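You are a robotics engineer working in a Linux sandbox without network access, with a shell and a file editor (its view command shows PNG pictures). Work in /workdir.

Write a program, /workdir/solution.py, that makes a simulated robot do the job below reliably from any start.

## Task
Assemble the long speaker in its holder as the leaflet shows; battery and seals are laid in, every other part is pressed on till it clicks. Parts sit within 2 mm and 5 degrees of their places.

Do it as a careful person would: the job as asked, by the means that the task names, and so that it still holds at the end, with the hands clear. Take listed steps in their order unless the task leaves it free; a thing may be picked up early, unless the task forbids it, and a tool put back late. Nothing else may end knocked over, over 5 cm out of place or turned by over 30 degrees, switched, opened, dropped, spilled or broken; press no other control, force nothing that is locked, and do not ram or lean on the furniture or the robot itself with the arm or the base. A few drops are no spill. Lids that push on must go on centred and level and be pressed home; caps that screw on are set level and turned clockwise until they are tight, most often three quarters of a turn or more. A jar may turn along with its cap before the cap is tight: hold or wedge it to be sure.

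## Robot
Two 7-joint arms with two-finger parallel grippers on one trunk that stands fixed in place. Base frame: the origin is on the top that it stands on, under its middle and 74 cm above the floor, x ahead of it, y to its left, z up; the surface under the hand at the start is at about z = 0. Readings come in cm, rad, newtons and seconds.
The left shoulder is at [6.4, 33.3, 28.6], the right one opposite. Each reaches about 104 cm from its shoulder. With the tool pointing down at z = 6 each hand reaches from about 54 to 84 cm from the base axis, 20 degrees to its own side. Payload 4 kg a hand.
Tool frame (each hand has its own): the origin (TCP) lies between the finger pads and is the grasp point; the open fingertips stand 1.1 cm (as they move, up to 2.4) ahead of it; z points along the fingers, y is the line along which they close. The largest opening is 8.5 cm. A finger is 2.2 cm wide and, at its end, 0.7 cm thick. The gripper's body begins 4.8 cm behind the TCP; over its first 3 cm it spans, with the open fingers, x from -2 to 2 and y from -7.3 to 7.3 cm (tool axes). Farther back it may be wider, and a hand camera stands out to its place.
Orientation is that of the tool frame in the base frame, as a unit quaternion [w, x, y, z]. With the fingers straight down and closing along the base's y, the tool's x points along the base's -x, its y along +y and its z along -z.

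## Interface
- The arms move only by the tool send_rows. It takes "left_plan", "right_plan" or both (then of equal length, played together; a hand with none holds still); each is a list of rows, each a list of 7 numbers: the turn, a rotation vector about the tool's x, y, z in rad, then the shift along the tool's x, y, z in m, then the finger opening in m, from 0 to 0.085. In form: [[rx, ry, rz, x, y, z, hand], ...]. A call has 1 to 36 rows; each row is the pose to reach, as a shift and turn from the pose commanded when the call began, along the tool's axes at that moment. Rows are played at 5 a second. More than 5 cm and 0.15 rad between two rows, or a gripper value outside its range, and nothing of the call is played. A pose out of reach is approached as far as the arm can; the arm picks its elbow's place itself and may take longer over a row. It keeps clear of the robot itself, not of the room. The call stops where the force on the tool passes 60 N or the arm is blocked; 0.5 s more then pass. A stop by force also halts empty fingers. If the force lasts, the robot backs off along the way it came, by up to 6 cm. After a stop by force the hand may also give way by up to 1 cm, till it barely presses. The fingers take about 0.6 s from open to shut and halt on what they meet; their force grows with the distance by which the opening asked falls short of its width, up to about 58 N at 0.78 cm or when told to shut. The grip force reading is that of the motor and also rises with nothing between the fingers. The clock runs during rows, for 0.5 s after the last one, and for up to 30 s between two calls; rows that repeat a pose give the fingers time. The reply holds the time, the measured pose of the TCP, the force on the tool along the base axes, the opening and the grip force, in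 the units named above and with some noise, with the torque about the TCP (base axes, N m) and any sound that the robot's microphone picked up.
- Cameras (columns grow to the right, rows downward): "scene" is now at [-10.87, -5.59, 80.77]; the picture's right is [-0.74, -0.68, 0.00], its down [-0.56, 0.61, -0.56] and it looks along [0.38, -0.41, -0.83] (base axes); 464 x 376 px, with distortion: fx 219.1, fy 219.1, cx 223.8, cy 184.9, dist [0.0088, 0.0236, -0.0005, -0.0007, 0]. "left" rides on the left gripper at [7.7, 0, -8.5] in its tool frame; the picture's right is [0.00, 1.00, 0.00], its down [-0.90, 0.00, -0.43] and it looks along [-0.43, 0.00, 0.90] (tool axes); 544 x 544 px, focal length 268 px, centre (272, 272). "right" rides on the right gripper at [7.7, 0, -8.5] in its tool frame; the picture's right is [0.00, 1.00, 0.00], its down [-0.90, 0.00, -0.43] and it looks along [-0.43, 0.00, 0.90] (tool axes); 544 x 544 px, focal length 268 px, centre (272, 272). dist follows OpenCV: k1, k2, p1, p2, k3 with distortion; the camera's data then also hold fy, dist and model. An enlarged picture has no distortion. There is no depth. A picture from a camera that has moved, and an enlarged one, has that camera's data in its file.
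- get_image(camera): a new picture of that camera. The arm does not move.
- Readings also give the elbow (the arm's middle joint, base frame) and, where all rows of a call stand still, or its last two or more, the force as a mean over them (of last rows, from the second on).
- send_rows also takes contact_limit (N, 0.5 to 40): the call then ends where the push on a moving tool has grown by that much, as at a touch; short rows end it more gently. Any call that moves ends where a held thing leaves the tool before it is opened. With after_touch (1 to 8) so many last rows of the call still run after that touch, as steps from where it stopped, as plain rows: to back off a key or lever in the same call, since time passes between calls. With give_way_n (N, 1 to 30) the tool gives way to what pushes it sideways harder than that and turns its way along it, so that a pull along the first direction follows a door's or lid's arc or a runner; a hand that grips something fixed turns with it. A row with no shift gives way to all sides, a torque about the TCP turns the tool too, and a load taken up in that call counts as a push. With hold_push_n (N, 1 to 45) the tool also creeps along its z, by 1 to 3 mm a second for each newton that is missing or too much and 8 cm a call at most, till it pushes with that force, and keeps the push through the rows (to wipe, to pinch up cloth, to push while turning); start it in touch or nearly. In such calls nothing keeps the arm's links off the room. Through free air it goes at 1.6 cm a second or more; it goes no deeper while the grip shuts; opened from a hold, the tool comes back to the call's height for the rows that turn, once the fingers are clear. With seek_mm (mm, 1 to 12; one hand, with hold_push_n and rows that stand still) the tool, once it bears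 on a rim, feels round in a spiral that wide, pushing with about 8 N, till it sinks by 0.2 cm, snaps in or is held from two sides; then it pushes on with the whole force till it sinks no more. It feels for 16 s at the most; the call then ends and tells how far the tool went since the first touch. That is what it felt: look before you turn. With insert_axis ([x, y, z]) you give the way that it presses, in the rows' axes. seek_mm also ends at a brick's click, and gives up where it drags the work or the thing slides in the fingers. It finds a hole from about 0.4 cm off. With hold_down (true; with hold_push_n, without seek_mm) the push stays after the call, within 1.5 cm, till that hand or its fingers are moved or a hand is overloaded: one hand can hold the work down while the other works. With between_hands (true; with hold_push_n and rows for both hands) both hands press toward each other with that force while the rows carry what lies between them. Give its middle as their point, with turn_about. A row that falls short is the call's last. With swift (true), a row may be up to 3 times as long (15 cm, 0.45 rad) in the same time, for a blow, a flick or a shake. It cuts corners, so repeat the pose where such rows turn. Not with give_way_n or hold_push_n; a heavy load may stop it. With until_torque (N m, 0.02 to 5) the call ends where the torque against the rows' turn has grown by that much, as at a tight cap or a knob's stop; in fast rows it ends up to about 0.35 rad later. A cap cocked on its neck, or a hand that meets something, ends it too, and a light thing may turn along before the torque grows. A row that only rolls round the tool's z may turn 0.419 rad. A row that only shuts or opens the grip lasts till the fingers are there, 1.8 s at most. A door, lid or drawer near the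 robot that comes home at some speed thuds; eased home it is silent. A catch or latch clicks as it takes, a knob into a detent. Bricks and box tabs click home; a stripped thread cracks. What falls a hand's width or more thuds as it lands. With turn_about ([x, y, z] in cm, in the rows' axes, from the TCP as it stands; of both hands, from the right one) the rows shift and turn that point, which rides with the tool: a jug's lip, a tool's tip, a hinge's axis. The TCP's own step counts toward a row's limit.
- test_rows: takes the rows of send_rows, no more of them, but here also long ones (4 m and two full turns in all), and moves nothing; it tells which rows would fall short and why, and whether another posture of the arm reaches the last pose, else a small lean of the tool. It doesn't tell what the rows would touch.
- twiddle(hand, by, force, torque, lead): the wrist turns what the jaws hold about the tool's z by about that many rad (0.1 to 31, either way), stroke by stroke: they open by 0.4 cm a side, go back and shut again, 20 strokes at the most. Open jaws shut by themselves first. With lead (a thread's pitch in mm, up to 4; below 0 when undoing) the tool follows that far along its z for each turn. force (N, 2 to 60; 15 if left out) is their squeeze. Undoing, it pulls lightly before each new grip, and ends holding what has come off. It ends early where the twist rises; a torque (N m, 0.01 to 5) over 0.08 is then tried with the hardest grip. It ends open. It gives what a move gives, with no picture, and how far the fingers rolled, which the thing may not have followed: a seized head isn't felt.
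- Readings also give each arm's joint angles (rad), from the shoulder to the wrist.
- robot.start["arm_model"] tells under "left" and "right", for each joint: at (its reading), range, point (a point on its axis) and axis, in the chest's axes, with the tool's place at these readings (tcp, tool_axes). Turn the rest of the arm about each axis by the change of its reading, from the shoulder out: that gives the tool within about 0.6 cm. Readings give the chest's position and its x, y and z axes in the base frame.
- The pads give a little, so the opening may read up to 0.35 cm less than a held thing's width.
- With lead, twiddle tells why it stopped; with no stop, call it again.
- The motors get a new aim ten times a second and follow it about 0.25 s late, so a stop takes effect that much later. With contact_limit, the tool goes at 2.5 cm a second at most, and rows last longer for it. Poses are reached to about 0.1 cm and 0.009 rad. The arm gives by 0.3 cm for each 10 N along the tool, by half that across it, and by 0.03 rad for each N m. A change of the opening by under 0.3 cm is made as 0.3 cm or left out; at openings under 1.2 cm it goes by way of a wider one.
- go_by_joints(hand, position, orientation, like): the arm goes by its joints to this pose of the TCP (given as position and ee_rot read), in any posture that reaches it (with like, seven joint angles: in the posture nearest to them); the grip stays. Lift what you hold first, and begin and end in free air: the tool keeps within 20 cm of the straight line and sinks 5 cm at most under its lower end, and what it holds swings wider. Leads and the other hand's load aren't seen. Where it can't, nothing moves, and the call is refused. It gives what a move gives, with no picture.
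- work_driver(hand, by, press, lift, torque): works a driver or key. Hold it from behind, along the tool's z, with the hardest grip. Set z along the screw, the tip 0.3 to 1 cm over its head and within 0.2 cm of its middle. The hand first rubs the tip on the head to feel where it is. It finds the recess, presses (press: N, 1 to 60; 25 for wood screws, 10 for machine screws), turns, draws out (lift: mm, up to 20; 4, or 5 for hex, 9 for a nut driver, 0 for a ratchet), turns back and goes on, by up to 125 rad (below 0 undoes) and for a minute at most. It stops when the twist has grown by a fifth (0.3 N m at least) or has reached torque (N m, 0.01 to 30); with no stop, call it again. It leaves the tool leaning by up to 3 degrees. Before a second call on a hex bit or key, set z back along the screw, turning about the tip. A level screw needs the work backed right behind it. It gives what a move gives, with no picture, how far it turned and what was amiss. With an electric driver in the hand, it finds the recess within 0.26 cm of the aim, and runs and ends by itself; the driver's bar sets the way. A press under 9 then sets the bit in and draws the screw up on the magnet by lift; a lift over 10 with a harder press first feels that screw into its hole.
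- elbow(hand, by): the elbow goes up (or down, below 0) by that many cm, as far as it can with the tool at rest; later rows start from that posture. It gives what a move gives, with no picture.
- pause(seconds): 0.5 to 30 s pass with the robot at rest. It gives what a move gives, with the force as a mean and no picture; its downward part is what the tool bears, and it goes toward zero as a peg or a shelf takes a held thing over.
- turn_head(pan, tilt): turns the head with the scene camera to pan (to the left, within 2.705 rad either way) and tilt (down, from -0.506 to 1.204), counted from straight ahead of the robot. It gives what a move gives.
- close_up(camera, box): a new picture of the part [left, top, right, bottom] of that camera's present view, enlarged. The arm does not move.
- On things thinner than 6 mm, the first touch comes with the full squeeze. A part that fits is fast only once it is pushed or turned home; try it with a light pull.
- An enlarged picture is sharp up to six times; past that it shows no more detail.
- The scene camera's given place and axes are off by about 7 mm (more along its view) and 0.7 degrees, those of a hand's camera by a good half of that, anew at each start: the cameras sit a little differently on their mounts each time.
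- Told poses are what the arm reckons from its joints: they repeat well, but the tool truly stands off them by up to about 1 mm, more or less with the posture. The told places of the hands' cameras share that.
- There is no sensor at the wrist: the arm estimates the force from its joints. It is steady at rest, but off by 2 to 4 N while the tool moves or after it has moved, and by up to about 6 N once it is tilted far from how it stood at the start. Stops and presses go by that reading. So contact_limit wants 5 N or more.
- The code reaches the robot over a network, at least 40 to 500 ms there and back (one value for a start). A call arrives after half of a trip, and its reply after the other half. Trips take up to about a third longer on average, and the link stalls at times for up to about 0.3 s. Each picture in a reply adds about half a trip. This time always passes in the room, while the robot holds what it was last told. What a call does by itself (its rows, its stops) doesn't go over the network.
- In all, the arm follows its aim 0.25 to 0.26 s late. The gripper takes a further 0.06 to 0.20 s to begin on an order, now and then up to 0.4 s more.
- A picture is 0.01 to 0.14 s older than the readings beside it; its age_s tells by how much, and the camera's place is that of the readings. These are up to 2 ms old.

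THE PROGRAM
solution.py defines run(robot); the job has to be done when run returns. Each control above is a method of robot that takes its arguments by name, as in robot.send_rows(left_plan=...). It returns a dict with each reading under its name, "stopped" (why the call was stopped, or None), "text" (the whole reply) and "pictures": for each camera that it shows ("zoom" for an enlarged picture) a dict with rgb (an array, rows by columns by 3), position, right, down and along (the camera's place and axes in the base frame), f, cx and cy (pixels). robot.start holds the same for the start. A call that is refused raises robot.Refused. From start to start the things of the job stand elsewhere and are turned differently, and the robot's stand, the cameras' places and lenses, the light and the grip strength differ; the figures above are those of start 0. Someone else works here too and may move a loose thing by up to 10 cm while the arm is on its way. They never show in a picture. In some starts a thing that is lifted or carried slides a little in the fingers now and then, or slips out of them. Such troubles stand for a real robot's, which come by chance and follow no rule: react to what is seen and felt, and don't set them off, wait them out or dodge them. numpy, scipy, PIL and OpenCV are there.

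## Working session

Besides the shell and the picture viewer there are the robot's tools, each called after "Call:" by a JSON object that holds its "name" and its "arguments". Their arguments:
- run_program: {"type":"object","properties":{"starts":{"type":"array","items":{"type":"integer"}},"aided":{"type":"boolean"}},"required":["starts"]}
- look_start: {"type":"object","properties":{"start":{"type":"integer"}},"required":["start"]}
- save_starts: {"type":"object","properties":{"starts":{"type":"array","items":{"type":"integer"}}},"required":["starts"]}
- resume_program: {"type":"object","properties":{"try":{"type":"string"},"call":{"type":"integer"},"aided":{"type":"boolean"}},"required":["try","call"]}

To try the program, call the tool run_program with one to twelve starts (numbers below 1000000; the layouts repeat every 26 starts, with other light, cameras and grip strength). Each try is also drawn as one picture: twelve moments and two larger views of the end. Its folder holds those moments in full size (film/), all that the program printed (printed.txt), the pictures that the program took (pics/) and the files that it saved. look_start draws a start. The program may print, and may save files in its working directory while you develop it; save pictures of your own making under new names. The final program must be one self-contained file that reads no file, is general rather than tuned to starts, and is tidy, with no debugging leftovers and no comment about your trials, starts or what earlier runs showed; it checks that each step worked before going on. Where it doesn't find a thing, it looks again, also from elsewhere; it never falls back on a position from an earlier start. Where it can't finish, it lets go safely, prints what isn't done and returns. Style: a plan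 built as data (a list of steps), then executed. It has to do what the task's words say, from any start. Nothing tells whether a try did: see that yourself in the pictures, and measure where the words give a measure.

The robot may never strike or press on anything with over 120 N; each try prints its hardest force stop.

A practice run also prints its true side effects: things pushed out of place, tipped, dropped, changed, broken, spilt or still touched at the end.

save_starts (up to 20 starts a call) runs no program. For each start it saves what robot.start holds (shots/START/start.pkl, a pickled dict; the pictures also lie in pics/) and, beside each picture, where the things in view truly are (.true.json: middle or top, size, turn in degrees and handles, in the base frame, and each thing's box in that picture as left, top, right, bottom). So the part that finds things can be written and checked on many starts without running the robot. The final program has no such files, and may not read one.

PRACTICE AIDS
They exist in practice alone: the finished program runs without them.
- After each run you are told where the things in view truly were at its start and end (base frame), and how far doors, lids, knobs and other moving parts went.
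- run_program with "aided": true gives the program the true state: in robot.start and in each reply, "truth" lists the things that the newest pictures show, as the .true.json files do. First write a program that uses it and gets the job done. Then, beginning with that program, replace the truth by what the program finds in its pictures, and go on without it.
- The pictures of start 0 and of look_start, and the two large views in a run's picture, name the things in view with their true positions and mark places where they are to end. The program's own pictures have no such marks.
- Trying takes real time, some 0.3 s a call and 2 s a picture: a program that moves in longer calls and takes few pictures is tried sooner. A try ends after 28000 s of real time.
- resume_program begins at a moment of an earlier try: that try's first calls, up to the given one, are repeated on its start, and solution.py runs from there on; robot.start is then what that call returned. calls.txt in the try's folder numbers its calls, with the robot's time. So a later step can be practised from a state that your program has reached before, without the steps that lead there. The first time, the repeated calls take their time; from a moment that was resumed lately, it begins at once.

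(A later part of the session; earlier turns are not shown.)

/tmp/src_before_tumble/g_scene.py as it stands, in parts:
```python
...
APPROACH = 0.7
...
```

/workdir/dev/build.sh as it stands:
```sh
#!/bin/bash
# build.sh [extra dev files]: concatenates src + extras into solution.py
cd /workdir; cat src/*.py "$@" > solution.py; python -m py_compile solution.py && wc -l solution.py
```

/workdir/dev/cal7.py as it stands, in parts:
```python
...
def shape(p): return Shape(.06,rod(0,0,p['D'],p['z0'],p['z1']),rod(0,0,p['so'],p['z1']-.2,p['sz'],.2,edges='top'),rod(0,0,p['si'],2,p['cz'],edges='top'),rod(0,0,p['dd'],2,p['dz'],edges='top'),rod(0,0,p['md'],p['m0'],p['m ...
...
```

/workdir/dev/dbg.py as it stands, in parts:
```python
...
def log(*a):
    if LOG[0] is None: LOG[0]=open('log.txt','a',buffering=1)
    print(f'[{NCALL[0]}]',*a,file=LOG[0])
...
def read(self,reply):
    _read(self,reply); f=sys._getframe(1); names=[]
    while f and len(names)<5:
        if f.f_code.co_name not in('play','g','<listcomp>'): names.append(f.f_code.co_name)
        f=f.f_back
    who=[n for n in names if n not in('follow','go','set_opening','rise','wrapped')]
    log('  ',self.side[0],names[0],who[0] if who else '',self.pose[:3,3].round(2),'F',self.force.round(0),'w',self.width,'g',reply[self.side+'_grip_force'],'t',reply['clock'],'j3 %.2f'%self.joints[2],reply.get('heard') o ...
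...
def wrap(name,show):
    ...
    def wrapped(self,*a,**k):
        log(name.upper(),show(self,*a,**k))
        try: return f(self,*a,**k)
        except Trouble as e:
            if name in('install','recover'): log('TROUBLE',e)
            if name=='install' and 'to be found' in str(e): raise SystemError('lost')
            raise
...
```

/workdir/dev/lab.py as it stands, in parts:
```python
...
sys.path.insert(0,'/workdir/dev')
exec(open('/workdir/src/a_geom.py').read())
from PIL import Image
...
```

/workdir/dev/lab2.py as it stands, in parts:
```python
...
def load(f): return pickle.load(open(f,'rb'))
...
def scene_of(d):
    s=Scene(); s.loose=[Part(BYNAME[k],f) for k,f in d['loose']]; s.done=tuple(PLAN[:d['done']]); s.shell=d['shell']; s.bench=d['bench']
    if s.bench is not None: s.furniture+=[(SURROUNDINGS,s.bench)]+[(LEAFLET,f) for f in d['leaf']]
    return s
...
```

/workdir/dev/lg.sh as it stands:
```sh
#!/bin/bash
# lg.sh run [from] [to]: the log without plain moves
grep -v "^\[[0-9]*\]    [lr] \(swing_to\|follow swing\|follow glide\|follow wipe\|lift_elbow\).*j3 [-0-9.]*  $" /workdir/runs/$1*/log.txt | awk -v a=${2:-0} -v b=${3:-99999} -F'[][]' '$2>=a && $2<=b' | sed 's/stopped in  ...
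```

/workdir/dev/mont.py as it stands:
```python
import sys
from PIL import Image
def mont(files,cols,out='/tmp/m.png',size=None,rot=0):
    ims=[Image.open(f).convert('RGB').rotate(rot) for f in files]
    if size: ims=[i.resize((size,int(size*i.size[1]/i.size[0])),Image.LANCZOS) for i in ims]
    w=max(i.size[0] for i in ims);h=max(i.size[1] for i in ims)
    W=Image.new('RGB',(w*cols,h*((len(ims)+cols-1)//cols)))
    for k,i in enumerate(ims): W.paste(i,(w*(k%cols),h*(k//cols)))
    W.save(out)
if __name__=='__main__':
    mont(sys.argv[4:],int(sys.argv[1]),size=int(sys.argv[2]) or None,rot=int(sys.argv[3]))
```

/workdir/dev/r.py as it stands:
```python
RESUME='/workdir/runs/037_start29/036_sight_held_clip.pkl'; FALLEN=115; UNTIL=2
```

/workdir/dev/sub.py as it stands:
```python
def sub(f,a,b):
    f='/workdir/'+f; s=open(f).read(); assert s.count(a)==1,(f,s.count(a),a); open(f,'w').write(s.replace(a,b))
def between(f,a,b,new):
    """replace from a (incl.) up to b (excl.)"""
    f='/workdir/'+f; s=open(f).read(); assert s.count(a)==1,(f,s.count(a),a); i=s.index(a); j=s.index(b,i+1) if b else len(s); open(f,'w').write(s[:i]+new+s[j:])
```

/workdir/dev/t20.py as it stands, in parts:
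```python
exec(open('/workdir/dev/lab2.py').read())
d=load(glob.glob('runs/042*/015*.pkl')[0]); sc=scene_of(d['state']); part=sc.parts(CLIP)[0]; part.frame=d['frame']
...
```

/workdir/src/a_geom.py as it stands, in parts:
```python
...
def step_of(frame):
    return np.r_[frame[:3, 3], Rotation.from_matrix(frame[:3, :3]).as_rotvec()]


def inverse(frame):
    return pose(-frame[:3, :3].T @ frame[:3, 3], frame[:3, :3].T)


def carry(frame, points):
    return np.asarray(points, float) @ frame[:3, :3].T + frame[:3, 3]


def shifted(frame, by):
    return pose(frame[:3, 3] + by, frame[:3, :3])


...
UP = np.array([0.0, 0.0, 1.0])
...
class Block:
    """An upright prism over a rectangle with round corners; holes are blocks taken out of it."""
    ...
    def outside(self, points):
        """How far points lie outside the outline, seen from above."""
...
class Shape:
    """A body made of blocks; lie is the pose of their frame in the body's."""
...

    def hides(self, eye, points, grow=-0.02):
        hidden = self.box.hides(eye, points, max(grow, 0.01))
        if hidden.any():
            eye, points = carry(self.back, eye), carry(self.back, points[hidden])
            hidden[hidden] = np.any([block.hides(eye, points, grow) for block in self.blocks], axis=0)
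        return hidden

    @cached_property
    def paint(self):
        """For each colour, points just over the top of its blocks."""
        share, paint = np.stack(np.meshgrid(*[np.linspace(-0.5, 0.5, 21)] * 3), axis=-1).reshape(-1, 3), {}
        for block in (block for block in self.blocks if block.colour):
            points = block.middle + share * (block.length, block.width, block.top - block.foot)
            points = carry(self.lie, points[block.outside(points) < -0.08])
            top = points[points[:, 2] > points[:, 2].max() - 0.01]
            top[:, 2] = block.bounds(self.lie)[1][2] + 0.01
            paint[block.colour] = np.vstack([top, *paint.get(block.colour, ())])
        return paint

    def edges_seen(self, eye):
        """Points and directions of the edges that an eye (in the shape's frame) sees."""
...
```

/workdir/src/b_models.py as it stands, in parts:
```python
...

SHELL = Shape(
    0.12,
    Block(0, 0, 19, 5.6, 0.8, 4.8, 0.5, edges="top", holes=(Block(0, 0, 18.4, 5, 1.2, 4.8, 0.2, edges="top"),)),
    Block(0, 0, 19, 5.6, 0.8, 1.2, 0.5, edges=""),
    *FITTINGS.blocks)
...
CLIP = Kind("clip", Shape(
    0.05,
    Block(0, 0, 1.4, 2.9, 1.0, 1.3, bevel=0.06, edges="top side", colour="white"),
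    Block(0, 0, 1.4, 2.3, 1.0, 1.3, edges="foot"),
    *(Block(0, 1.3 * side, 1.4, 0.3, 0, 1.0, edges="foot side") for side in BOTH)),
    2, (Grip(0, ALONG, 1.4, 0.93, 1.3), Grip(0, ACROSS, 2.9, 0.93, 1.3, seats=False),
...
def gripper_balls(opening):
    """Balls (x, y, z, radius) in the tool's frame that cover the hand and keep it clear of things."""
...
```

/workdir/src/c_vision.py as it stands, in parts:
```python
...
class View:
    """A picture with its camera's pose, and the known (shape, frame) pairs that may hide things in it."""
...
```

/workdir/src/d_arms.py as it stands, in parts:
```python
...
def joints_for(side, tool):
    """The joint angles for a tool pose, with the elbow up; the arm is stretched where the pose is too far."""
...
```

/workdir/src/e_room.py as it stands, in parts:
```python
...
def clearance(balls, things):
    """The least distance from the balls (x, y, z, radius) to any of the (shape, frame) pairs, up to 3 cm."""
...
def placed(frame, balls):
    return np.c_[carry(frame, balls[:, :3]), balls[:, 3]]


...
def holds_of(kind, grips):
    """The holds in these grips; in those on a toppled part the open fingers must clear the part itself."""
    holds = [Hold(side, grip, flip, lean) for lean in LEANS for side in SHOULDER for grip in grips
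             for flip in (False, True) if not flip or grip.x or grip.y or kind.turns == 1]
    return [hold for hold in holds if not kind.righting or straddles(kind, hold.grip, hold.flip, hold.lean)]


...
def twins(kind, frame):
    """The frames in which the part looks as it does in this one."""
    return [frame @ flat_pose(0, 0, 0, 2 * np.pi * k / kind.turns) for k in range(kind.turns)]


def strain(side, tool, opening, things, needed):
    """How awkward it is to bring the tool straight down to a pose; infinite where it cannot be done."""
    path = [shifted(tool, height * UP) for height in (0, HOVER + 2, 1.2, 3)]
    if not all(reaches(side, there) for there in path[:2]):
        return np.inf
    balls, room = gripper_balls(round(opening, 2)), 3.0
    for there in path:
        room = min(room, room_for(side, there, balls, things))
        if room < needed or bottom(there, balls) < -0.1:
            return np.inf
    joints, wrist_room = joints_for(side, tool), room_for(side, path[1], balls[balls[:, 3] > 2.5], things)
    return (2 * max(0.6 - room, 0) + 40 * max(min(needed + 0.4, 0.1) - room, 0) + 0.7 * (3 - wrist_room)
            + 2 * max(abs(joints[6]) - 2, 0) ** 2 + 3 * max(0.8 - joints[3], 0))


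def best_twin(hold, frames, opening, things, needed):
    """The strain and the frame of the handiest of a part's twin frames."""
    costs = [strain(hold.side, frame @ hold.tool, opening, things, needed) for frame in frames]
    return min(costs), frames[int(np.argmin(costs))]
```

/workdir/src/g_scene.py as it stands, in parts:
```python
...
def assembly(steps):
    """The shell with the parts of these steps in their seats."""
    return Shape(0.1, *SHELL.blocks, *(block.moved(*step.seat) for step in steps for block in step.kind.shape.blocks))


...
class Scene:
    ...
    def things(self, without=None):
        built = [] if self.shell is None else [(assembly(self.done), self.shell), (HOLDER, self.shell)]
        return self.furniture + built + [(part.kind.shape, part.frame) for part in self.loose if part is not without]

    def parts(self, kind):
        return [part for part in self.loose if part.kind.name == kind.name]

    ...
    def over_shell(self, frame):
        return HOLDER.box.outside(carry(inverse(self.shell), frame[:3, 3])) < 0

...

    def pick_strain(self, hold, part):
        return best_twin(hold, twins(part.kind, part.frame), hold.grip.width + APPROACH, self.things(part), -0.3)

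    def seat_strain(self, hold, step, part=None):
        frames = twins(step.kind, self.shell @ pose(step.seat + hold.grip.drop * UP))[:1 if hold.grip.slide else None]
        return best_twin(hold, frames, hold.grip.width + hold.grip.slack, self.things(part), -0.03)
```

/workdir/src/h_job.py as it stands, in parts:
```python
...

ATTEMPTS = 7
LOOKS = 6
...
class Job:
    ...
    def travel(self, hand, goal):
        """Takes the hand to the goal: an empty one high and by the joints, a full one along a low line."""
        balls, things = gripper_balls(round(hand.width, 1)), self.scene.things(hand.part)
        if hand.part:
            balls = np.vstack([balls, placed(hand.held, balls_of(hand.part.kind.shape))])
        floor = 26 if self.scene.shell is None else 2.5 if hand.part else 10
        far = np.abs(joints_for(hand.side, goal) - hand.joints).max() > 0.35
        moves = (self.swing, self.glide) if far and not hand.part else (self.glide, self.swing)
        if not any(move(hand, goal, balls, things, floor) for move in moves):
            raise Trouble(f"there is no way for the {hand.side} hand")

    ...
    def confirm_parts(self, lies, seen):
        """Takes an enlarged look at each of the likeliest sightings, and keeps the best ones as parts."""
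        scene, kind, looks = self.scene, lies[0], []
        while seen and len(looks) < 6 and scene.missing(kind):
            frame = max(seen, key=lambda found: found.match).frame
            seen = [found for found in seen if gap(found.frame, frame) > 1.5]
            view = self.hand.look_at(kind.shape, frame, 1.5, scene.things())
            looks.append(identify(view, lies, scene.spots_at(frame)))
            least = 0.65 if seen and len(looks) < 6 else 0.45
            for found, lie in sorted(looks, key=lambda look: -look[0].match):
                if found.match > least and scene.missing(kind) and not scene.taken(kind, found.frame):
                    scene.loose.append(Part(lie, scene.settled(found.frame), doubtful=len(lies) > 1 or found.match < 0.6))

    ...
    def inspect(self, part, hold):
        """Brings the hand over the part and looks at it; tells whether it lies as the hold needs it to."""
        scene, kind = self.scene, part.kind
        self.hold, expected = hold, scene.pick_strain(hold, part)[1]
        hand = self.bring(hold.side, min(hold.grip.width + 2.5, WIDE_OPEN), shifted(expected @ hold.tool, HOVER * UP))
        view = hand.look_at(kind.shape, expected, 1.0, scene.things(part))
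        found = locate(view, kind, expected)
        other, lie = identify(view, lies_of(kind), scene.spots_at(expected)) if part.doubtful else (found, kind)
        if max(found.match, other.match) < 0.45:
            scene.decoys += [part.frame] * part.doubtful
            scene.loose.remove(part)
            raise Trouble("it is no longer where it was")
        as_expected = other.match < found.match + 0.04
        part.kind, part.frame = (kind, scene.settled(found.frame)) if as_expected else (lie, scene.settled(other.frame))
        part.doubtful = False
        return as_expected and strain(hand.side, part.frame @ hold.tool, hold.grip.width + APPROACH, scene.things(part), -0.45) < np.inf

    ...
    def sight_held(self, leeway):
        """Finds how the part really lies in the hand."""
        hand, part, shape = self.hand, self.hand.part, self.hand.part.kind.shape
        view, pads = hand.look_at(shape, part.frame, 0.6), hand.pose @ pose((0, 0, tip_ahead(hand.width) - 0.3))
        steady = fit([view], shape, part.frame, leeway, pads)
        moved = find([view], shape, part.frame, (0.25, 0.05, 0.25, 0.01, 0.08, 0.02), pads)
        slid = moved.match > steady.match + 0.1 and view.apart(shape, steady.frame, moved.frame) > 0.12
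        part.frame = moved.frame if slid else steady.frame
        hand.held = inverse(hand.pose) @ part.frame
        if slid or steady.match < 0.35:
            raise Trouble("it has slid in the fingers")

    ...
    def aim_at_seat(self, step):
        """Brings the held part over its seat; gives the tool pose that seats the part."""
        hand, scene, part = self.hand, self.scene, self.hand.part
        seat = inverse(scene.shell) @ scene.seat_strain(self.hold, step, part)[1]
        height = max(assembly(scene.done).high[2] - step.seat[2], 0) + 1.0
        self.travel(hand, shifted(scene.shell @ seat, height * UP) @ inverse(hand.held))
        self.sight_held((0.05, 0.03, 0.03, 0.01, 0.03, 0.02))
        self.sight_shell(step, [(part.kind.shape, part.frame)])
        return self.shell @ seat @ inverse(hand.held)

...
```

```bash
cd /workdir && cat > /tmp/e.py <<'E'
import sys; sys.path.insert(0,'/workdir/dev')
from sub import *
sub('src/a_geom.py','''    @cached_property
    def paint(self):''','''    @cached_property
    def hull(self):
        return Shape(50.0, self.box)

    @cached_property
    def paint(self):''')
sub('src/g_scene.py','''    def parts(self, kind):''','''    def obstacles(self, without):
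        """The things as a passing hand takes them: all but the furniture are solid boxes."""
        return self.furniture + [(shape.hull, frame) for shape, frame in self.things(without)[len(self.furniture):]]

    def parts(self, kind):''')
sub('src/h_job.py',"gripper_balls(round(hand.width, 1)), self.scene.things(hand.part)","gripper_balls(round(hand.width, 1)), self.scene.obstacles(hand.part)")
sub('src/h_job.py',"steady.match < 0.35","steady.match < 0.28")
sub('src/h_job.py',"else 0.45\n","else 0.42\n")
sub('src/h_job.py',"other.match) < 0.45","other.match) < 0.4")
sub('src/h_job.py',"ATTEMPTS = 7","ATTEMPTS = 10")
between('src/e_room.py','def best_twin(',None,'''def best_twin(hold, frames, opening, things, needed, wrist=None):
    """The strain and the frame of the handiest of a part's twin frames, for the last joint at that angle if given."""
    costs = [strain(hold.side, frame @ hold.tool, opening, things, needed)
             + (0 if wrist is None else 0.3 * abs(joints_for(hold.side, frame @ hold.tool)[6] - wrist)) for frame in frames]
    return min(costs), frames[int(np.argmin(costs))]
''')
sub('src/e_room.py',"3 * max(0.8 - joints[3], 0))","6 * max(0.8 - joints[3], 0))")
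sub('src/g_scene.py',"def seat_strain(self, hold, step, part=None):","def seat_strain(self, hold, step, part, wrist=None):")
sub('src/g_scene.py',"self.things(part), -0.03)","self.things(part), -0.03, wrist)")
sub('src/h_job.py',"scene.seat_strain(self.hold, step, part)[1]","scene.seat_strain(self.hold, step, part, hand.joints[6])[1]")
E
python /tmp/e.py && echo "RESUME='/workdir/runs/037_start32/030_sight_shell_shell.pkl'; FALLEN=66; UNTIL=2" > dev/r.py && dev/build.sh dev/dbg.py dev/r.py; dev/lg.sh 037_start32 56 68
```

```text
1942 solution.py
[56] r follow take [23.05 5.13 4.35] F [-1. 0. -0.] w 2.04 g 0.0 t 121.6 j3 -0.01 
[57] r follow take [23.1 5.12 3.5 ] F [-1. 1. -0.] w 2.04 g 0.1 t 123.2 j3 0.01 
[58] r set_opening take [23.09 5.11 3.55] F [-2. 0. 2.] w 1.41 g 20.1 t 124.8 j3 0.01 
[59] FIT sight_held match 0.65 [ 0.016 0.029 -0.004 -0.007 -0.005 -0.007]
[59] FIND 028_sight_held_clip match 0.81 [ 0.047 -0.091 -0.153 -0.035 -0.022 0.001] at [23.09 5.15 -0.15] 62
[60] r follow take [23.09 5.1 4.98] F [-1. 1. -1.] w 1.41 g 19.6 t 127.1 j3 0.00 
[63] FIT sight_held match 0.71 [ 0.015 -0.03 -0.031 0.042 -0.019 0.012]
[63] FIND 029_sight_held_clip match 0.71 [ 0.017 -0.049 -0.06 0.039 -0.019 0.013] at [18.97 -6.61 5.93] -89
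[64] FIND 030_sight_shell_shell match 0.75 [-0.005 -0.059 -0.114 0.001 0.001 -0.001] at [ 19.01 -10.12 -0.11] -90
[64] LOWER [19. -6.58 5.35]
[65] r follow lower [19.01 -6.58 9.5 ] F [-0. 1. 0.] w 1.41 g 19.1 t 139.3 j3 -0.90 
[66] r follow lower [18.99 -6.58 9.26] F [-0. 1. -0.] w 0.84 g 0.2 t 140.1 j3 -0.89 the held thing left the tool
[66] TROUBLE it is not between the fingers
[66] RECOVER 
[67] r set_opening free_hand [18.99 -6.59 9.27] F [-0. 1. -0.] w 1.11 g 0.0 t 141.5 j3 -0.89 
[68] r follow free_hand [18.97 -6.62 13.81] F [-1. 2. 0.] w 1.11 g 0.0 t 144.3 j3 -1.07 
```

Call:
{"name": "resume_program", "arguments": {"try": "037_start32", "call": 66}}

```text
start 32: the program ran to its end; ended at 552 s after 159 calls; force stops 0; side effects: none; picture: runs/043_start32/film.png
truly, at the start (base frame, cm): battery pack middle [14.6, 8.0, 0.8], turned -115.0 degrees; orange seal middle [36.6, -35.6, 0.2], turned -74.0 degrees; orange seal middle [15.5, -29.8, 0.2], turned 106.0 degrees; white battery clip middle [22.9, 5.2, 0.7], turned 62.0 degrees; circuit board middle [32.7, 5.7, 2.2], turned -76.0 degrees; red wireless module middle [25.6, 11.1, 0.5], turned -89.0 degrees; black baffle middle [32.5, -13.3, 0.9], turned -58.0 degrees; bar driver middle [22.9, -27.7, 1.3], turned -6.0 degrees; bar driver middle [27.2, -42.5, 1.3], turned -121.0 degrees; silver bass disc middle [38.9, -27.2, 0.8], turned 121.0 degrees; ribbed volume knob middle [24.3, -35.2, 0.8], turned 3.0 degrees; long grille middle [2.0, -15.3, 0.8], turned 124.0 degrees; leaflet middle [52.9, -10.0, 13.3], turned -90.0 degrees; header card middle [26.5, 21.2, 7.4], turned -180.0 degrees; long grey shell middle [19.0, -10.0, 2.8], turned -90.0 degrees
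truly, at the end (base frame, cm): battery pack middle [19.0, -5.0, 2.0], turned -90.0 degrees; orange seal middle [36.6, -35.6, 0.2], turned -74.0 degrees; orange seal middle [15.5, -29.8, 0.2], turned 106.0 degrees; white battery clip middle [19.6, -9.5, 1.9], turned -118.0 degrees; circuit board middle [32.7, 5.7, 2.2], turned -76.0 degrees; red wireless module middle [25.6, 11.1, 0.5], turned -89.0 degrees; black baffle middle [32.5, -13.3, 0.9], turned -58.0 degrees; bar driver middle [22.9, -27.7, 1.3], turned -6.0 degrees; bar driver middle [27.2, -42.5, 1.3], turned -121.0 degrees; silver bass disc middle [38.9, -27.2, 0.8], turned 121.0 degrees; ribbed volume knob middle [24.3, -35.2, 0.8], turned 3.0 degrees; orange power button middle [13.2, -41.5, 0.6], turned -87.0 degrees; long grille middle [2.0, -15.3, 0.8], turned 124.0 degrees; blue display tray middle [20.2, 47.0, 2.1], turned -90.0 degrees; small yellow speaker middle [34.5, 61.0, 3.4], turned -95.0 degrees; small blue speaker middle [34.5, 50.5, 3.4], turned -87.0 degrees
battery clip: resumed after a fall
battery clip: the right hand did not arrive: stopped in row 2 (right hand): the force on the tool changed by as much as was asked; the commanded pose now lies on the row's line, as far along as the tool got
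battery clip: the right hand did not arrive: stopped in row 2 (right hand): the force on the tool changed by as much as was asked; the commanded pose now lies on the row's line, as far along as the tool got
battery clip: the left hand did not arrive: stopped in row 2 (left hand): the force on the tool changed by as much as was asked; the commanded pose now lies on the row's line, as far along as the tool got
battery clip: the left hand did not arrive: stopped in row 2 (left hand): the force on the tool changed by as much as was asked; the commanded pose now lies on the row's line, as far along as the tool got
battery clip: the left hand did not arrive: stopped in row 1 (left hand): the force on the tool changed by as much as was asked; the commanded pose now lies on the row's line, as far along as the tool got
battery clip: the left hand did not arrive: stopped in row 2 (left hand): the force on the tool changed by as much as was asked; the commanded pose now lies on the row's line, as far along as the tool got
battery clip: the left hand did not arrive: stopped in row 1 (left hand): the force on the tool changed by as much as was asked; the commanded pose now lies on the row's line, as far along as the tool got
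battery clip: the left hand did not arrive: stopped in row 1 (left hand): the force on the tool changed by as much as was asked; the commanded pose now lies on the row's line, as far along as the tool got
battery clip: the left hand did not arrive: stopped in row 2 (left hand): the force on the tool changed by as much as was asked; the commanded pose now lies on the row's line, as far along as the tool got
Stopped: the battery clip could not be put in
Not done: battery clip, board, module, baffle, first seal, second seal, first driver, second driver, bass disc, button, knob, grille.
real 537 calls 225
```

```bash
cd /workdir && dev/lg.sh 043 60 112; ls runs/043*/*.jpg | head; python dev/mont.py 3 540 0 $(ls runs/043*/*.jpg | sed -n '2,4p')
```

```text
[66] l __init__ __init__ [13.2 59. 38.61] F [-0. 1. -0.] w 8.52 g 0.1 t 140.1 j3 0.11 the held thing left the tool
[66] r __init__ __init__ [18.99 -6.54 9.28] F [-0. 1. -0.] w 0.84 g 0.1 t 140.1 j3 -0.89 the held thing left the tool
[66] PERFORM battery clip real 108
[66] INSTALL battery clip
[66] TROUBLE resumed after a fall
[66] RECOVER 
[67] r set_opening free_hand [18.99 -6.61 9.26] F [-0. 1. -0.] w 1.11 g 0.1 t 141.7 j3 -0.89 
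[68] r follow free_hand [18.97 -6.61 13.77] F [-0. 1. 0.] w 1.11 g 0.0 t 144.5 j3 -1.07 
[69] r set_opening sight_seat [18.98 -6.61 13.75] F [-0. 1. 0.] w 8.52 g 0.1 t 146.3 j3 -1.06 
[70] FIND 001_sight_shell_shell match 0.76 [-0.014 -0.027 -0.094 0.001 0. -0.002] at [ 19.04 -10.11 -0.09] -90
[71] FIND 002_sight_seat_clip match 0.33 [ 0.254 -0.113 -0.039 0.016 -0.003 0.007] at [18.92 -6.77 1.77] -90
[71] SEAT aside inf above inf
[78] ROUND 003_round right [ 23. -12. 38.]
[78] seen clip 0.81@19.9,-9.6,1.1 0.71@19.7,-9.6,2.1 0.41@21.0,-2.9,2.6 0.39@18.5,-9.6,2.8
[78] seen clip1 0.80@19.9,-9.6,1.1 0.65@20.2,-8.5,2.7 0.64@20.3,-8.5,1.3 0.42@18.5,-9.3,2.7
[78] seen clip2 0.70@19.9,-9.6,1.1 0.69@19.8,-9.6,2.0 0.46@18.5,-9.4,2.5 0.33@19.1,-17.5,1.4
[78] seen clip3 0.65@19.3,-9.7,1.3 0.61@15.4,-15.8,1.3 0.55@15.4,-15.8,0.9 0.38@44.0,-19.2,-0.0
[79] zoom clip 0.54@19.8,-9.6,1.0 0.29@19.4,-11.2,1.2 0.25@20.3,-11.2,1.2
[79] zoom clip1 0.58@19.9,-9.6,1.0 0.54@20.4,-8.5,1.1 0.39@18.9,-9.4,1.1
[79] zoom clip2 0.46@19.8,-9.6,1.0 0.18@20.1,-11.3,1.1
[79] zoom clip3 0.36@19.7,-11.3,0.9 0.36@19.3,-9.6,1.3 0.24@19.9,-9.5,1.6
[79] IDENT 004_identify_clip match 0.62 at [19.89 -9.6 0.81] 109 tilt 7
[80] zoom clip3 0.39@15.4,-15.8,1.3 0.12@15.4,-15.8,0.8 0.04@15.4,-17.0,1.1 0.04@15.7,-14.2,1.2
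[80] IDENT 005_identify_clip3 match 0.44 at [ 15.81 -15.76 1.4 ] 0 tilt 7
[81] zoom clip 0.25@20.9,-3.0,1.1 0.07@20.7,-4.9,1.1
[81] IDENT 006_identify_clip match 0.12 at [20.07 -3.31 0.83] 0 tilt 7
[82] IDENT 007_identify_clip3 match 0.20 at [ 42.46 -19.29 -0. ] 0 tilt 0
[83] zoom clip 0.28@18.6,-17.6,1.3 0.19@19.4,-18.7,1.2 0.05@18.6,-15.6,1.3
[83] IDENT 008_identify_clip3 match 0.35 at [ 18.54 -18.31 -0. ] 89 tilt 0
[83] INSTALL battery clip
[83] INSPECT clip [19.9 -9.6 0.8] right lean -5 flip False grip 1 w 2.9
[87] LOCATE 009_inspect_clip match 0.50 [-0.047 -0.173 0.362 -0.095 0.126 0.002] at [19.67 -9.61 1.15] -71
[87] zoom clip 0.50@19.7,-9.6,1.2
[87] zoom clip1 0.59@19.7,-9.7,1.1 0.37@19.9,-10.7,1.1 0.19@18.5,-10.2,1.1
[87] zoom clip3 0.38@18.8,-8.6,1.7 0.22@18.4,-10.2,1.1
[87] IDENT 010_identify_clip1 match 0.59 at [19.67 -9.7 1.09] -72 tilt 1
[87] INSPECT clip1 [19.7 -9.7 1.1] right lean 0 flip True grip 7 w 2.9
[91] LOCATE 011_inspect_clip1 match 0.62 [-0.13 0.047 0.015 0.013 0.021 0.007] at [19.68 -9.56 1.11] -71
[92] r follow take [ 19.95 -10.24 7.04] F [-0. -0. 3.] w 3.63 g 0.1 t 226.7 j3 -0.01 TOUCH
[92] TROUBLE the right hand did not arrive: the force on the tool changed by as much as was asked; the commanded pose now lies on the row's line, as far along a
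[92] RECOVER 
[93] r set_opening free_hand [ 19.84 -10.26 6.98] F [-0. -0. 3.] w 3.96 g 0.0 t 228.0 j3 -0.01 
[94] r follow free_hand [ 19.85 -10.18 11.49] F [-0. 2. 0.] w 3.96 g 0.0 t 230.8 j3 -0.02 
[102] ROUND 012_round right [ 23. -12. 38.]
[102] INSTALL battery clip
[102] INSPECT clip1 [19.7 -9.6 1.1] right lean 0 flip True grip 6 w 2.9
[107] LOCATE 013_inspect_clip1 match 0.65 [-0.087 -0.026 0.015 -0.002 -0.014 0.002] at [19.62 -9.49 1.12] -71
[108] r follow take [19.54 -8.89 7.03] F [-0. 1. 3.] w 3.63 g 0.2 t 278.3 j3 -0.04 TOUCH
[108] TROUBLE the right hand did not arrive: the force on the tool changed by as much as was asked; the commanded pose now lies on the row's line, as far along 
[108] RECOVER 
[109] r set_opening free_hand [19.55 -8.89 7.03] F [-0. 2. -0.] w 3.93 g 0.0 t 279.9 j3 -0.04 
[110] r follow free_hand [19.45 -8.91 11.47] F [-1. 1. -0.] w 3.93 g 0.0 t 282.8 j3 -0.04 
runs/043_start32/001_sight_shell_shell.jpg
runs/043_start32/002_sight_seat_clip.jpg
runs/043_start32/003_round.jpg
runs/043_start32/004_identify_clip.jpg
runs/043_start32/005_identify_clip3.jpg
runs/043_start32/006_identify_clip.jpg
runs/043_start32/007_identify_clip3.jpg
runs/043_start32/008_identify_clip3.jpg
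runs/043_start32/009_inspect_clip.jpg
runs/043_start32/010_identify_clip1.jpg
```

View /tmp/m.png

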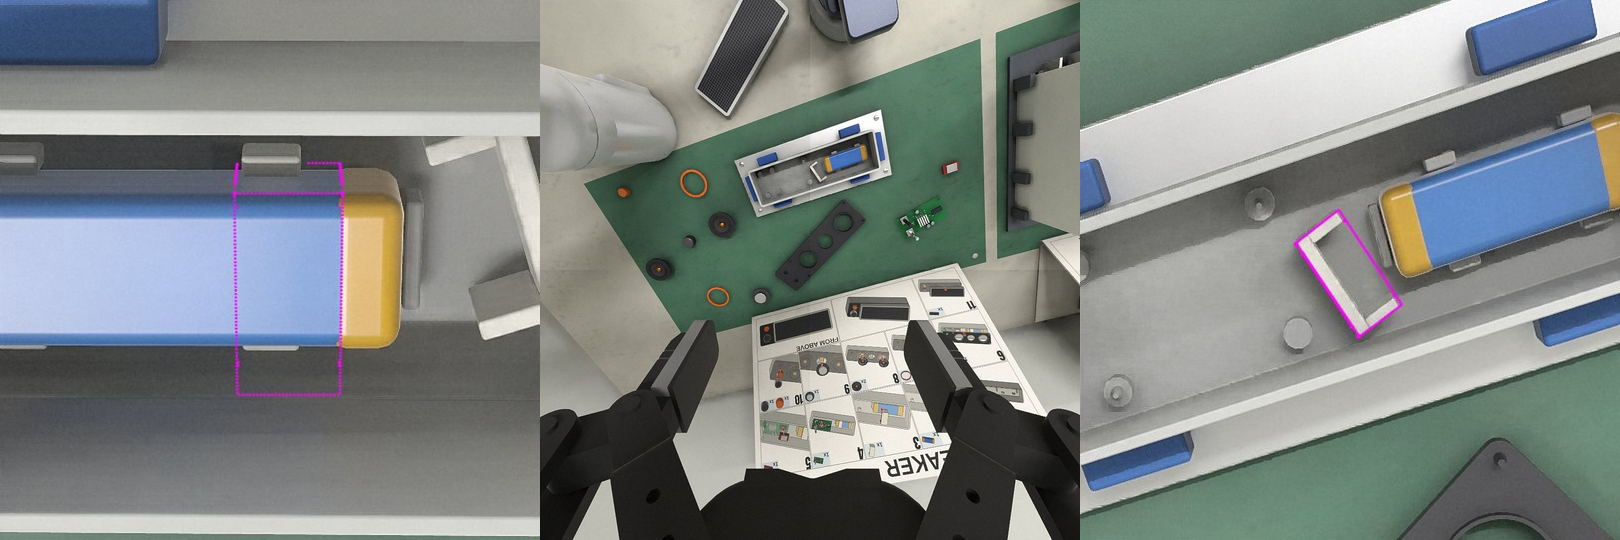

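```bash
cd /workdir && cat > /tmp/e.py <<'E'
import sys; sys.path.insert(0,'/workdir/dev')
from sub import *
sub('src/b_models.py','''SHELL = Shape(
    0.12,
    Block(0, 0, 19, 5.6, 0.8, 4.8, 0.5, edges="top", holes=(Block(0, 0, 18.4, 5, 1.2, 4.8, 0.2, edges="top"),)),
''','''CAVITY = Block(0, 0, 18.4, 5, 1.2, 4.8, 0.2, edges="top")
THICK_WALLS = Shape(50.0, Block(0, 0, 24, 11, 0, 4.8, holes=(CAVITY,)))

SHELL = Shape(
    0.12,
    Block(0, 0, 19, 5.6, 0.8, 4.8, 0.5, edges="top", holes=(CAVITY,)),
''')
between('src/g_scene.py','    def pick_strain(','    def seat_strain(','''    def pick_strain(self, hold, part, frames=None, slack=0.0):
        """Loose things may be brushed aside for a pick, but not the shell or the holder."""
        inside = CAVITY.outside(carry(inverse(self.shell), part.frame[:3, 3])) < 0
        things = [*self.things(part), (THICK_WALLS if inside else SHELL.hull, self.shell)]
        needed = (0.02 if self.over_shell(part.frame) else -0.3) - slack
        return best_twin(hold, frames or twins(part.kind, part.frame), hold.grip.width + APPROACH, things, needed)

''')
sub('src/h_job.py',"return as_expected and strain(hand.side, part.frame @ hold.tool, hold.grip.width + APPROACH, scene.things(part), -0.45) < np.inf","return as_expected and scene.pick_strain(hold, part, [part.frame], 0.06)[0] < np.inf")
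E
python /tmp/e.py; cat > dev/t21.py <<'E'
exec(open('/workdir/dev/lab2.py').read())
d=load(glob.glob('runs/043*/013*.pkl')[0]); sc=scene_of(d['state']); part=sc.parts(CLIP)[0]; part.frame=d['frame']
print(step_of(inverse(sc.shell)@part.frame))
k=part.kind
for i,g in enumerate(k.grips):
    print(i,g.x,g.y,round(np.degrees(g.direction)),round(g.width,2),round(g.low,2),g.seats,[(h.flip,round(np.degrees(h.lean)),round(sc.pick_strain(h,part)[0],1)) for h in holds_of(k,k.grips) if h.grip==g and h.side=='right' and sc.pick_strain(h,part)[0]<np.inf], len([h for h in holds_of(k,k.grips) if h.grip==g and h.side=='right']))
E
python dev/t21.py
```

```text
[-0.636  0.562  1.122  0.005 -0.006  0.324]
0 0 0.0 90 2.9 0.15 True [] 34
1 -0.6 0.0 90 2.9 0.15 True [] 34
2 0.6 0.0 90 2.9 0.15 True [] 34
3 0 0.95 0 1.3 0.15 False [] 34
4 0 -0.95 0 1.3 0.15 False [] 34
5 0 0.0 90 2.9 0.85 True [] 34
6 -0.6 0.0 90 2.9 0.85 True [] 34
7 0.6 0.0 90 2.9 0.85 True [] 34
8 0 0.95 0 1.3 0.85 False [] 34
9 0 -0.95 0 1.3 0.85 False [] 34
10 0.5 0.0 0 0.3 0.85 False [] 12
11 -0.15 1.3 90 0.3 0.85 True [] 1
12 -0.9 1.3 90 0.3 0.85 True [] 22
13 -0.15 -1.3 90 0.3 0.85 True [] 1
14 -0.9 -1.3 90 0.3 0.85 True [] 22
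```

```bash
cd /workdir && cat >> dev/t21.py <<'E'
things=[(assembly(sc.done),sc.shell),(THICK_WALLS,sc.shell)]
for i,g in enumerate(k.grips):
    r=[]
    for h in holds_of(k,k.grips):
        if h.grip==g and h.side=='right':
            b=gripper_balls(round(g.width+APPROACH,2))
            r.append((round(min(clearance(placed(shifted(part.frame@h.tool,z*UP),b),things) for z in (0,1.2,3)),2),h.flip,round(np.degrees(h.lean))))
    print(i,[(float(a),b,c) for a,b,c in sorted(r,reverse=True)[:4]])
E
python dev/t21.py | tail -15
```

```text
0 [(-1.18, True, 50), (-1.19, True, 45), (-1.2, True, 40), (-1.21, True, 35)]
1 [(-0.99, True, 50), (-1.0, True, 45), (-1.01, True, 40), (-1.02, True, 35)]
2 [(-1.37, True, 50), (-1.38, True, 45), (-1.39, True, 40), (-1.4, True, 35)]
3 [(-0.58, True, 0), (-0.58, False, 0), (-0.62, True, -5), (-0.62, False, 5)]
4 [(-0.47, True, 20), (-0.47, True, 15), (-0.47, True, -30), (-0.47, False, 30)]
5 [(-1.0, True, 50), (-1.02, True, 45), (-1.05, True, 40), (-1.06, True, 35)]
6 [(-0.81, True, 50), (-0.83, True, 45), (-0.85, True, 40), (-0.88, True, 35)]
7 [(-1.19, True, 50), (-1.21, True, 45), (-1.24, True, 40), (-1.26, True, 35)]
8 [(-0.57, True, 20), (-0.57, False, -20), (-0.6, True, 25), (-0.6, True, 0)]
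9 [(-0.27, False, 35), (-0.28, True, 50), (-0.28, True, -30), (-0.28, False, 30)]
10 [(-0.08, False, 45), (-0.14, False, 40), (-0.19, False, 35), (-0.2, True, -30)]
11 [(-1.29, False, 50)]
12 [(-0.77, True, 50), (-0.81, True, 45), (-0.87, True, 40), (-0.95, True, 35)]
13 [(-0.13, False, 50)]
14 [(-0.37, False, 50), (-0.4, False, 45), (-0.44, False, 40), (-0.47, False, 35)]
```

```bash
cd /workdir && sed -i "s/if name=='install' and 'to be found' in str(e): raise SystemError('lost')/if name=='install' and ('to be found' in str(e) or 'no hand can' in str(e)):\n                LAST[0]['n']=LAST[0].get('n',0)+1\n                if LAST[0]['n']>1: raise SystemError('lost')/" dev/dbg.py && dev/build.sh dev/dbg.py
```

```text
1950 solution.py
```

Call:
{"name": "run_program", "arguments": {"starts": [33,34,35,36,37,38]}}

```text
start 33: the program ran to its end; ended at 1073 s after 503 calls; force stops 0; side effects: none; picture: runs/044_start33/film.png
truly, at the start (base frame, cm): battery pack middle [18.9, -29.6, 0.8], turned 26.0 degrees; orange seal middle [15.6, -66.0, 0.2], turned 139.0 degrees; orange seal middle [37.9, -85.0, 0.2], turned 49.0 degrees; white battery clip middle [46.7, -43.7, 0.7], turned 9.0 degrees; circuit board middle [29.7, -26.8, 2.2], turned -176.0 degrees; red wireless module middle [13.2, -44.6, 0.5], turned -77.0 degrees; black baffle middle [40.9, -43.9, 0.9], turned -89.0 degrees; bar driver middle [28.2, -82.9, 1.3], turned -89.0 degrees; bar driver middle [17.1, -54.1, 1.3], turned 80.0 degrees; silver bass disc middle [8.4, -68.3, 0.8], turned 153.0 degrees; orange power button middle [30.3, -75.3, 0.6], turned 71.0 degrees; long grille middle [39.7, -72.1, 0.8], turned 91.0 degrees; small red speaker middle [44.5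, 0.0, 3.4], turned -86.0 degrees; leaflet middle [62.9, 7.0, 13.3], turned -90.0 degrees; header card middle [36.5, -18.8, 7.4], turned -180.0 degrees; short divider middle [43.6, -9.2, 2.1], turned -180.0 degrees
truly, at the end (base frame, cm): white battery clip middle [29.0, -46.4, 2.6], turned -90.0 degrees; circuit board middle [29.0, -54.8, 4.0], turned -90.0 degrees; black baffle middle [29.0, -50.0, 5.1], turned -90.0 degrees; ribbed volume knob middle [30.1, -57.6, 6.2], turned -30.0 degrees; orange power button middle [27.5, -57.6, 6.0], turned 87.0 degrees; long grille middle [29.0, -48.1, 6.1], turned 90.0 degrees; long grey shell middle [29.0, -50.0, 2.8], turned -90.0 degrees
The speaker is assembled.
real 1312 calls 503

start 34: the program ran to its end; ended at 215 s after 98 calls; force stops 0; side effects: none; picture: runs/044_start34/film.png
truly, at the start (base frame, cm): battery pack middle [9.2, 5.3, 0.8], turned 124.0 degrees; orange seal middle [8.5, -6.0, 0.2], turned -70.0 degrees; white battery clip middle [15.5, 6.6, 0.7], turned 167.0 degrees; circuit board middle [24.6, 13.2, 2.2], turned 176.0 degrees; red wireless module middle [31.0, 7.2, 0.5], turned 143.0 degrees; black baffle middle [30.6, -8.2, 0.9], turned -103.0 degrees; bar driver middle [-6.5, -19.0, 1.3], turned -178.0 degrees; bar driver middle [19.0, -23.9, 1.3], turned -147.0 degrees; silver bass disc middle [28.9, -43.5, 0.8], turned 15.0 degrees; ribbed volume knob middle [2.6, -11.1, 0.8], turned -109.0 degrees; long grille middle [29.7, -27.8, 0.8], turned -107.0 degrees; leaflet middle [52.9, -10.0, 13.3], turned -90.0 degrees; header card middle [26.5, 21.2, 7.4], turned -180.0 degrees; long grey shell middle [19.0, -10.0, 2.8], turned -90.0 degrees
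truly, at the end (base frame, cm): battery pack middle [19.0, -5.1, 2.0], turned -89.0 degrees; orange seal middle [8.5, -6.0, 0.2], turned -70.0 degrees; white battery clip middle [15.5, 6.6, 0.7], turned 167.0 degrees; circuit board middle [24.6, 13.2, 2.2], turned 176.0 degrees; red wireless module middle [31.0, 7.2, 0.5], turned 143.0 degrees; black baffle middle [30.6, -8.2, 0.9], turned -103.0 degrees; bar driver middle [-6.5, -19.0, 1.3], turned -178.0 degrees; bar driver middle [19.0, -23.9, 1.3], turned -147.0 degrees; silver bass disc middle [28.9, -43.5, 0.8], turned 15.0 degrees; ribbed volume knob middle [2.6, -11.1, 0.8], turned -109.0 degrees; orange power button middle [17.3, -36.2, 0.6], turned 171.0 degrees; long grille middle [29.7, -27.8, 0.8], turned -107.0 degrees; long grey shell middle [19.0, -10.0, 2.8], turned -90.0 degrees; blue display tray middle [20.2, 47.0, 2.1], turned -90.0 degrees; small yellow speaker middle [34.5, 61.0, 3.4], turned -95.0 degrees; small blue speaker middle [34.5, 50.5, 3.4], turned -87.0 degrees
battery: it is not at its seat
battery: no hand can take it from where it lies
lost
real 303 calls 98

start 35: the program ran to its end; ended at 147 s after 83 calls; force stops 0; side effects: none; picture: runs/044_start35/film.png
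truly, at the start (base frame, cm): battery pack middle [26.8, -32.5, 0.8], turned -43.0 degrees; orange seal middle [37.0, -78.1, 0.2], turned -42.0 degrees; orange seal middle [12.6, -53.8, 0.2], turned -170.0 degrees; white battery clip middle [20.0, -30.4, 0.7], turned 134.0 degrees; circuit board middle [15.9, -45.7, 2.2], turned 175.0 degrees; red wireless module middle [49.7, -54.0, 0.5], turned 14.0 degrees; black baffle middle [41.6, -32.4, 0.9], turned -103.0 degrees; bar driver middle [38.4, -66.8, 1.3], turned 64.0 degrees; bar driver middle [22.7, -68.1, 1.3], turned -176.0 degrees; silver bass disc middle [9.9, -67.4, 0.8], turned 119.0 degrees; ribbed volume knob middle [39.2, -91.4, 0.8], turned 32.0 degrees; orange power button middle [40.6, -85.8, 0.6], turned 20.0 degrees; long grille middle [47.3, -66.6, 0.8], turned 103.0 degrees; small red speaker middle [44.5, 0.0, 3.4], turned -86.0 degrees; header card middle [36.5, -18.8, 7.4], turned -180.0 degrees; leaflet middle [62.9, 7.0, 13.3], turned -90.0 degrees
truly, at the end (base frame, cm): battery pack middle [19.6, -48.8, 1.2], turned -157.0 degrees; orange seal middle [37.0, -78.1, 0.2], turned -42.0 degrees; orange seal middle [12.6, -53.8, 0.2], turned -170.0 degrees; white battery clip middle [20.0, -30.4, 0.7], turned 134.0 degrees; circuit board middle [15.6, -45.6, 2.2], turned 175.0 degrees; red wireless module middle [49.7, -54.0, 0.5], turned 14.0 degrees; black baffle middle [41.6, -32.4, 0.9], turned -103.0 degrees; bar driver middle [38.4, -66.8, 1.3], turned 64.0 degrees; bar driver middle [22.7, -68.1, 1.3], turned -176.0 degrees; silver bass disc middle [9.9, -67.4, 0.8], turned 119.0 degrees; ribbed volume knob middle [39.2, -91.4, 0.8], turned 32.0 degrees; orange power button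 middle [40.6, -85.8, 0.6], turned 20.0 degrees; long grille middle [47.3, -66.6, 0.8], turned 103.0 degrees; long grey shell middle [29.0, -50.0, 2.8], turned -90.0 degrees; header card middle [36.5, -18.8, 7.4], turned -180.0 degrees
battery: the right hand did not arrive: stopped in row 3 (right hand): the force on the tool changed by as much as was asked; the commanded pose now lies on the row's line, as far along as the tool got
battery: no hand can take it from where it lies
lost
real 241 calls 83

start 36: the program ran to its end; ended at 1619 s after 663 calls; force stops 0; side effects: none; picture: runs/044_start36/film.png
truly, at the start (base frame, cm): battery pack middle [17.8, -25.4, 0.8], turned -155.0 degrees; orange seal middle [39.6, -77.6, 0.2], turned 36.0 degrees; orange seal middle [53.2, -68.9, 0.2], turned -63.0 degrees; white battery clip middle [22.9, -32.1, 0.7], turned -26.0 degrees; circuit board middle [10.5, -14.4, 2.2], turned 43.0 degrees; red wireless module middle [29.6, -13.1, 0.5], turned 11.0 degrees; black baffle middle [40.4, -28.1, 0.9], turned 106.0 degrees; bar driver middle [47.9, -49.3, 1.3], turned -150.0 degrees; orange power button middle [47.5, -41.7, 0.6], turned -126.0 degrees; long grille middle [39.4, -59.2, 0.8], turned -89.0 degrees; header card middle [36.5, -8.8, 7.4], turned -180.0 degrees; leaflet middle [62.4, -38.7, 13.3], turned -89.0 degrees; long divider middle [36.5, -5.6, 2.1], turned -180.0 degrees; short divider middle [43.6, 0.8, 2.1], turned -180.0 degrees; price card middle [30.0, -2.4, 2.4], turned -180.0 degrees; small red speaker middle [44.5, 10.0, 3.4], turned -86.0 degrees
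truly, at the end (base frame, cm): orange seal middle [29.0, -33.3, 5.5], turned 114.0 degrees; orange seal middle [29.1, -42.7, 5.5], turned -7.0 degrees; circuit board middle [29.0, -44.8, 4.0], turned -89.0 degrees; red wireless module middle [29.0, -42.1, 2.5], turned 92.0 degrees; black baffle middle [29.0, -40.0, 5.1], turned -90.0 degrees; bar driver middle [29.0, -33.4, 5.2], turned -135.0 degrees; bar driver middle [29.0, -42.8, 5.2], turned 69.0 degrees; silver bass disc middle [29.7, -60.0, 1.8], turned 163.0 degrees; ribbed volume knob middle [17.4, -77.6, 0.8], turned -34.0 degrees; orange power button middle [47.5, -41.7, 0.6], turned -126.0 degrees; long grille middle [39.4, -59.2, 0.8], turned -89.0 degrees; header card middle [36.5, -8.8, 7.4], turned -180.0 degrees; long divider middle [36.5, -5.6, 2.1], turned -180.0 degrees; price card middle [30.0, -2.4, 2.4], turned -180.0 degrees; short divider middle [29.4, 0.8, 2.1], turned -180.0 degrees; long grey shell middle [29.0, -40.0, 2.8], turned -90.0 degrees
battery clip: it is not between the fingers
battery clip: it is no longer where it was
board: it has slid in the fingers
first seal: it is not between the fingers
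second driver: it is not between the fingers
bass disc: it is not between the fingers
bass disc: it is not to be found
lost
real 1846 calls 663

start 37: the program ran to its end; ended at 289 s after 115 calls; force stops 1, the hardest at 63 N; side effects: none; picture: runs/044_start37/film.png
truly, at the start (base frame, cm): battery pack middle [6.5, -14.5, 0.8], turned -107.0 degrees; orange seal middle [9.1, -65.8, 0.2], turned -44.0 degrees; orange seal middle [36.4, -61.3, 0.2], turned 10.0 degrees; circuit board middle [26.5, -23.1, 2.2], turned -116.0 degrees; red wireless module middle [19.5, -16.2, 0.5], turned 89.0 degrees; black baffle middle [42.0, -22.4, 0.9], turned -63.0 degrees; bar driver middle [53.5, -66.0, 1.3], turned 40.0 degrees; ribbed volume knob middle [37.9, -54.1, 0.8], turned -92.0 degrees; long grille middle [16.4, -35.8, 0.8], turned -97.0 degrees; leaflet middle [62.9, -40.0, 13.3], turned -90.0 degrees; header card middle [36.5, -8.8, 7.4], turned -180.0 degrees; short divider middle [43.6, 0.8, 2.1], turned -180.0 degrees; long divider middle [36.5, -5.6, 2.1], turned -180.0 degrees; small red speaker middle [44.5, 10.0, 3.4], turned -86.0 degrees; price card middle [30.0, -2.4, 2.4], turned -180.0 degrees; long grey shell middle [29.0, -40.0, 2.8], turned -90.0 degrees
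truly, at the end (base frame, cm): battery pack middle [28.9, -35.0, 2.0], turned 90.0 degrees; orange seal middle [9.1, -65.8, 0.2], turned -44.0 degrees; orange seal middle [36.4, -61.3, 0.2], turned 10.0 degrees; white battery clip middle [29.0, -34.0, 2.5], turned 90.0 degrees; circuit board middle [26.5, -23.1, 2.2], turned -116.0 degrees; red wireless module middle [19.5, -16.2, 0.5], turned 89.0 degrees; black baffle middle [42.0, -22.4, 0.9], turned -63.0 degrees; bar driver middle [25.5, -60.4, 1.3], turned -158.0 degrees; bar driver middle [53.5, -66.0, 1.3], turned 40.0 degrees; silver bass disc middle [12.8, -54.6, 0.8], turned 0.0 degrees; ribbed volume knob middle [37.9, -54.1, 0.8], turned -92.0 degrees; orange power button middle [27.7, -54.7, 0.6], turned -121.0 degrees; long grille middle [16.4, -35.8, 0.8], turned -97.0 degrees; long grey shell middle [29.0, -40.0, 2.8], turned -90.0 degrees; header card middle [36.5, -8.8, 7.4], turned -180.0 degrees; leaflet middle [62.9, -40.0, 13.3], turned -90.0 degrees
battery clip: it is not between the fingers
battery clip: it is not between the fingers
battery clip: no hand can take it from where it lies
lost
real 385 calls 115

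start 38: the program ran to its end; ended at 1026 s after 400 calls; force stops 0; side effects: none; picture: runs/044_start38/film.png
truly, at the start (base frame, cm): battery pack middle [36.9, -22.0, 0.8], turned 52.0 degrees; orange seal middle [14.7, -73.5, 0.2], turned -175.0 degrees; orange seal middle [12.6, -40.8, 0.2], turned -7.0 degrees; white battery clip middle [25.4, -56.6, 0.7], turned -146.0 degrees; circuit board middle [25.1, -21.1, 2.2], turned 6.0 degrees; red wireless module middle [12.1, -26.5, 0.5], turned 59.0 degrees; black baffle middle [43.6, -37.8, 0.9], turned -76.0 degrees; bar driver middle [23.8, -69.9, 1.3], turned 41.0 degrees; bar driver middle [12.6, -48.8, 1.3], turned 12.0 degrees; silver bass disc middle [40.7, -52.7, 0.8], turned 157.0 degrees; ribbed volume knob middle [11.6, -57.4, 0.8], turned -5.0 degrees; orange power button middle [55.2, -70.0, 0.6], turned 10.0 degrees; long grille middle [37.4, -65.2, 0.8], turned -117.0 degrees; header card middle [36.5, -8.8, 7.4], turned -180.0 degrees; short divider middle [43.6, 0.8, 2.1], turned -180.0 degrees; long divider middle [36.5, -5.6, 2.1], turned -180.0 degrees
truly, at the end (base frame, cm): battery pack middle [28.9, -35.0, 2.0], turned -90.0 degrees; orange seal middle [14.7, -73.5, 0.2], turned -175.0 degrees; orange seal middle [12.6, -40.8, 0.2], turned -7.0 degrees; white battery clip middle [36.7, -24.0, 0.7], turned 180.0 degrees; circuit board middle [25.1, -21.1, 2.2], turned 6.0 degrees; red wireless module middle [12.1, -26.5, 0.5], turned 59.0 degrees; black baffle middle [43.6, -37.8, 0.9], turned -76.0 degrees; bar driver middle [23.8, -69.9, 1.3], turned 41.0 degrees; bar driver middle [12.6, -48.8, 1.3], turned 12.0 degrees; silver bass disc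 middle [40.7, -52.7, 0.8], turned 157.0 degrees; ribbed volume knob middle [11.6, -57.4, 0.8], turned -5.0 degrees; orange power button middle [55.2, -70.0, 0.6], turned 10.0 degrees; long grille middle [37.4, -65.2, 0.8], turned -117.0 degrees; long grey shell middle [29.0, -40.0, 2.8], turned -90.0 degrees
battery clip: it is not between the fingers
battery clip: it is no longer where it was
battery clip: it is not between the fingers
battery clip: it is not between the fingers
battery clip: it has slid in the fingers
battery clip: the right hand did not arrive: it fell short
battery clip: the right hand did not arrive: it fell short
battery clip: the right hand did not arrive: it fell short
battery clip: the right hand did not arrive: it fell short
battery clip: the right hand did not arrive: it fell short
Stopped: the battery clip could not be put in
Not done: battery clip, board, module, baffle, first seal, second seal, first driver, second driver, bass disc, button, knob, grille.
real 1417 calls 400
```

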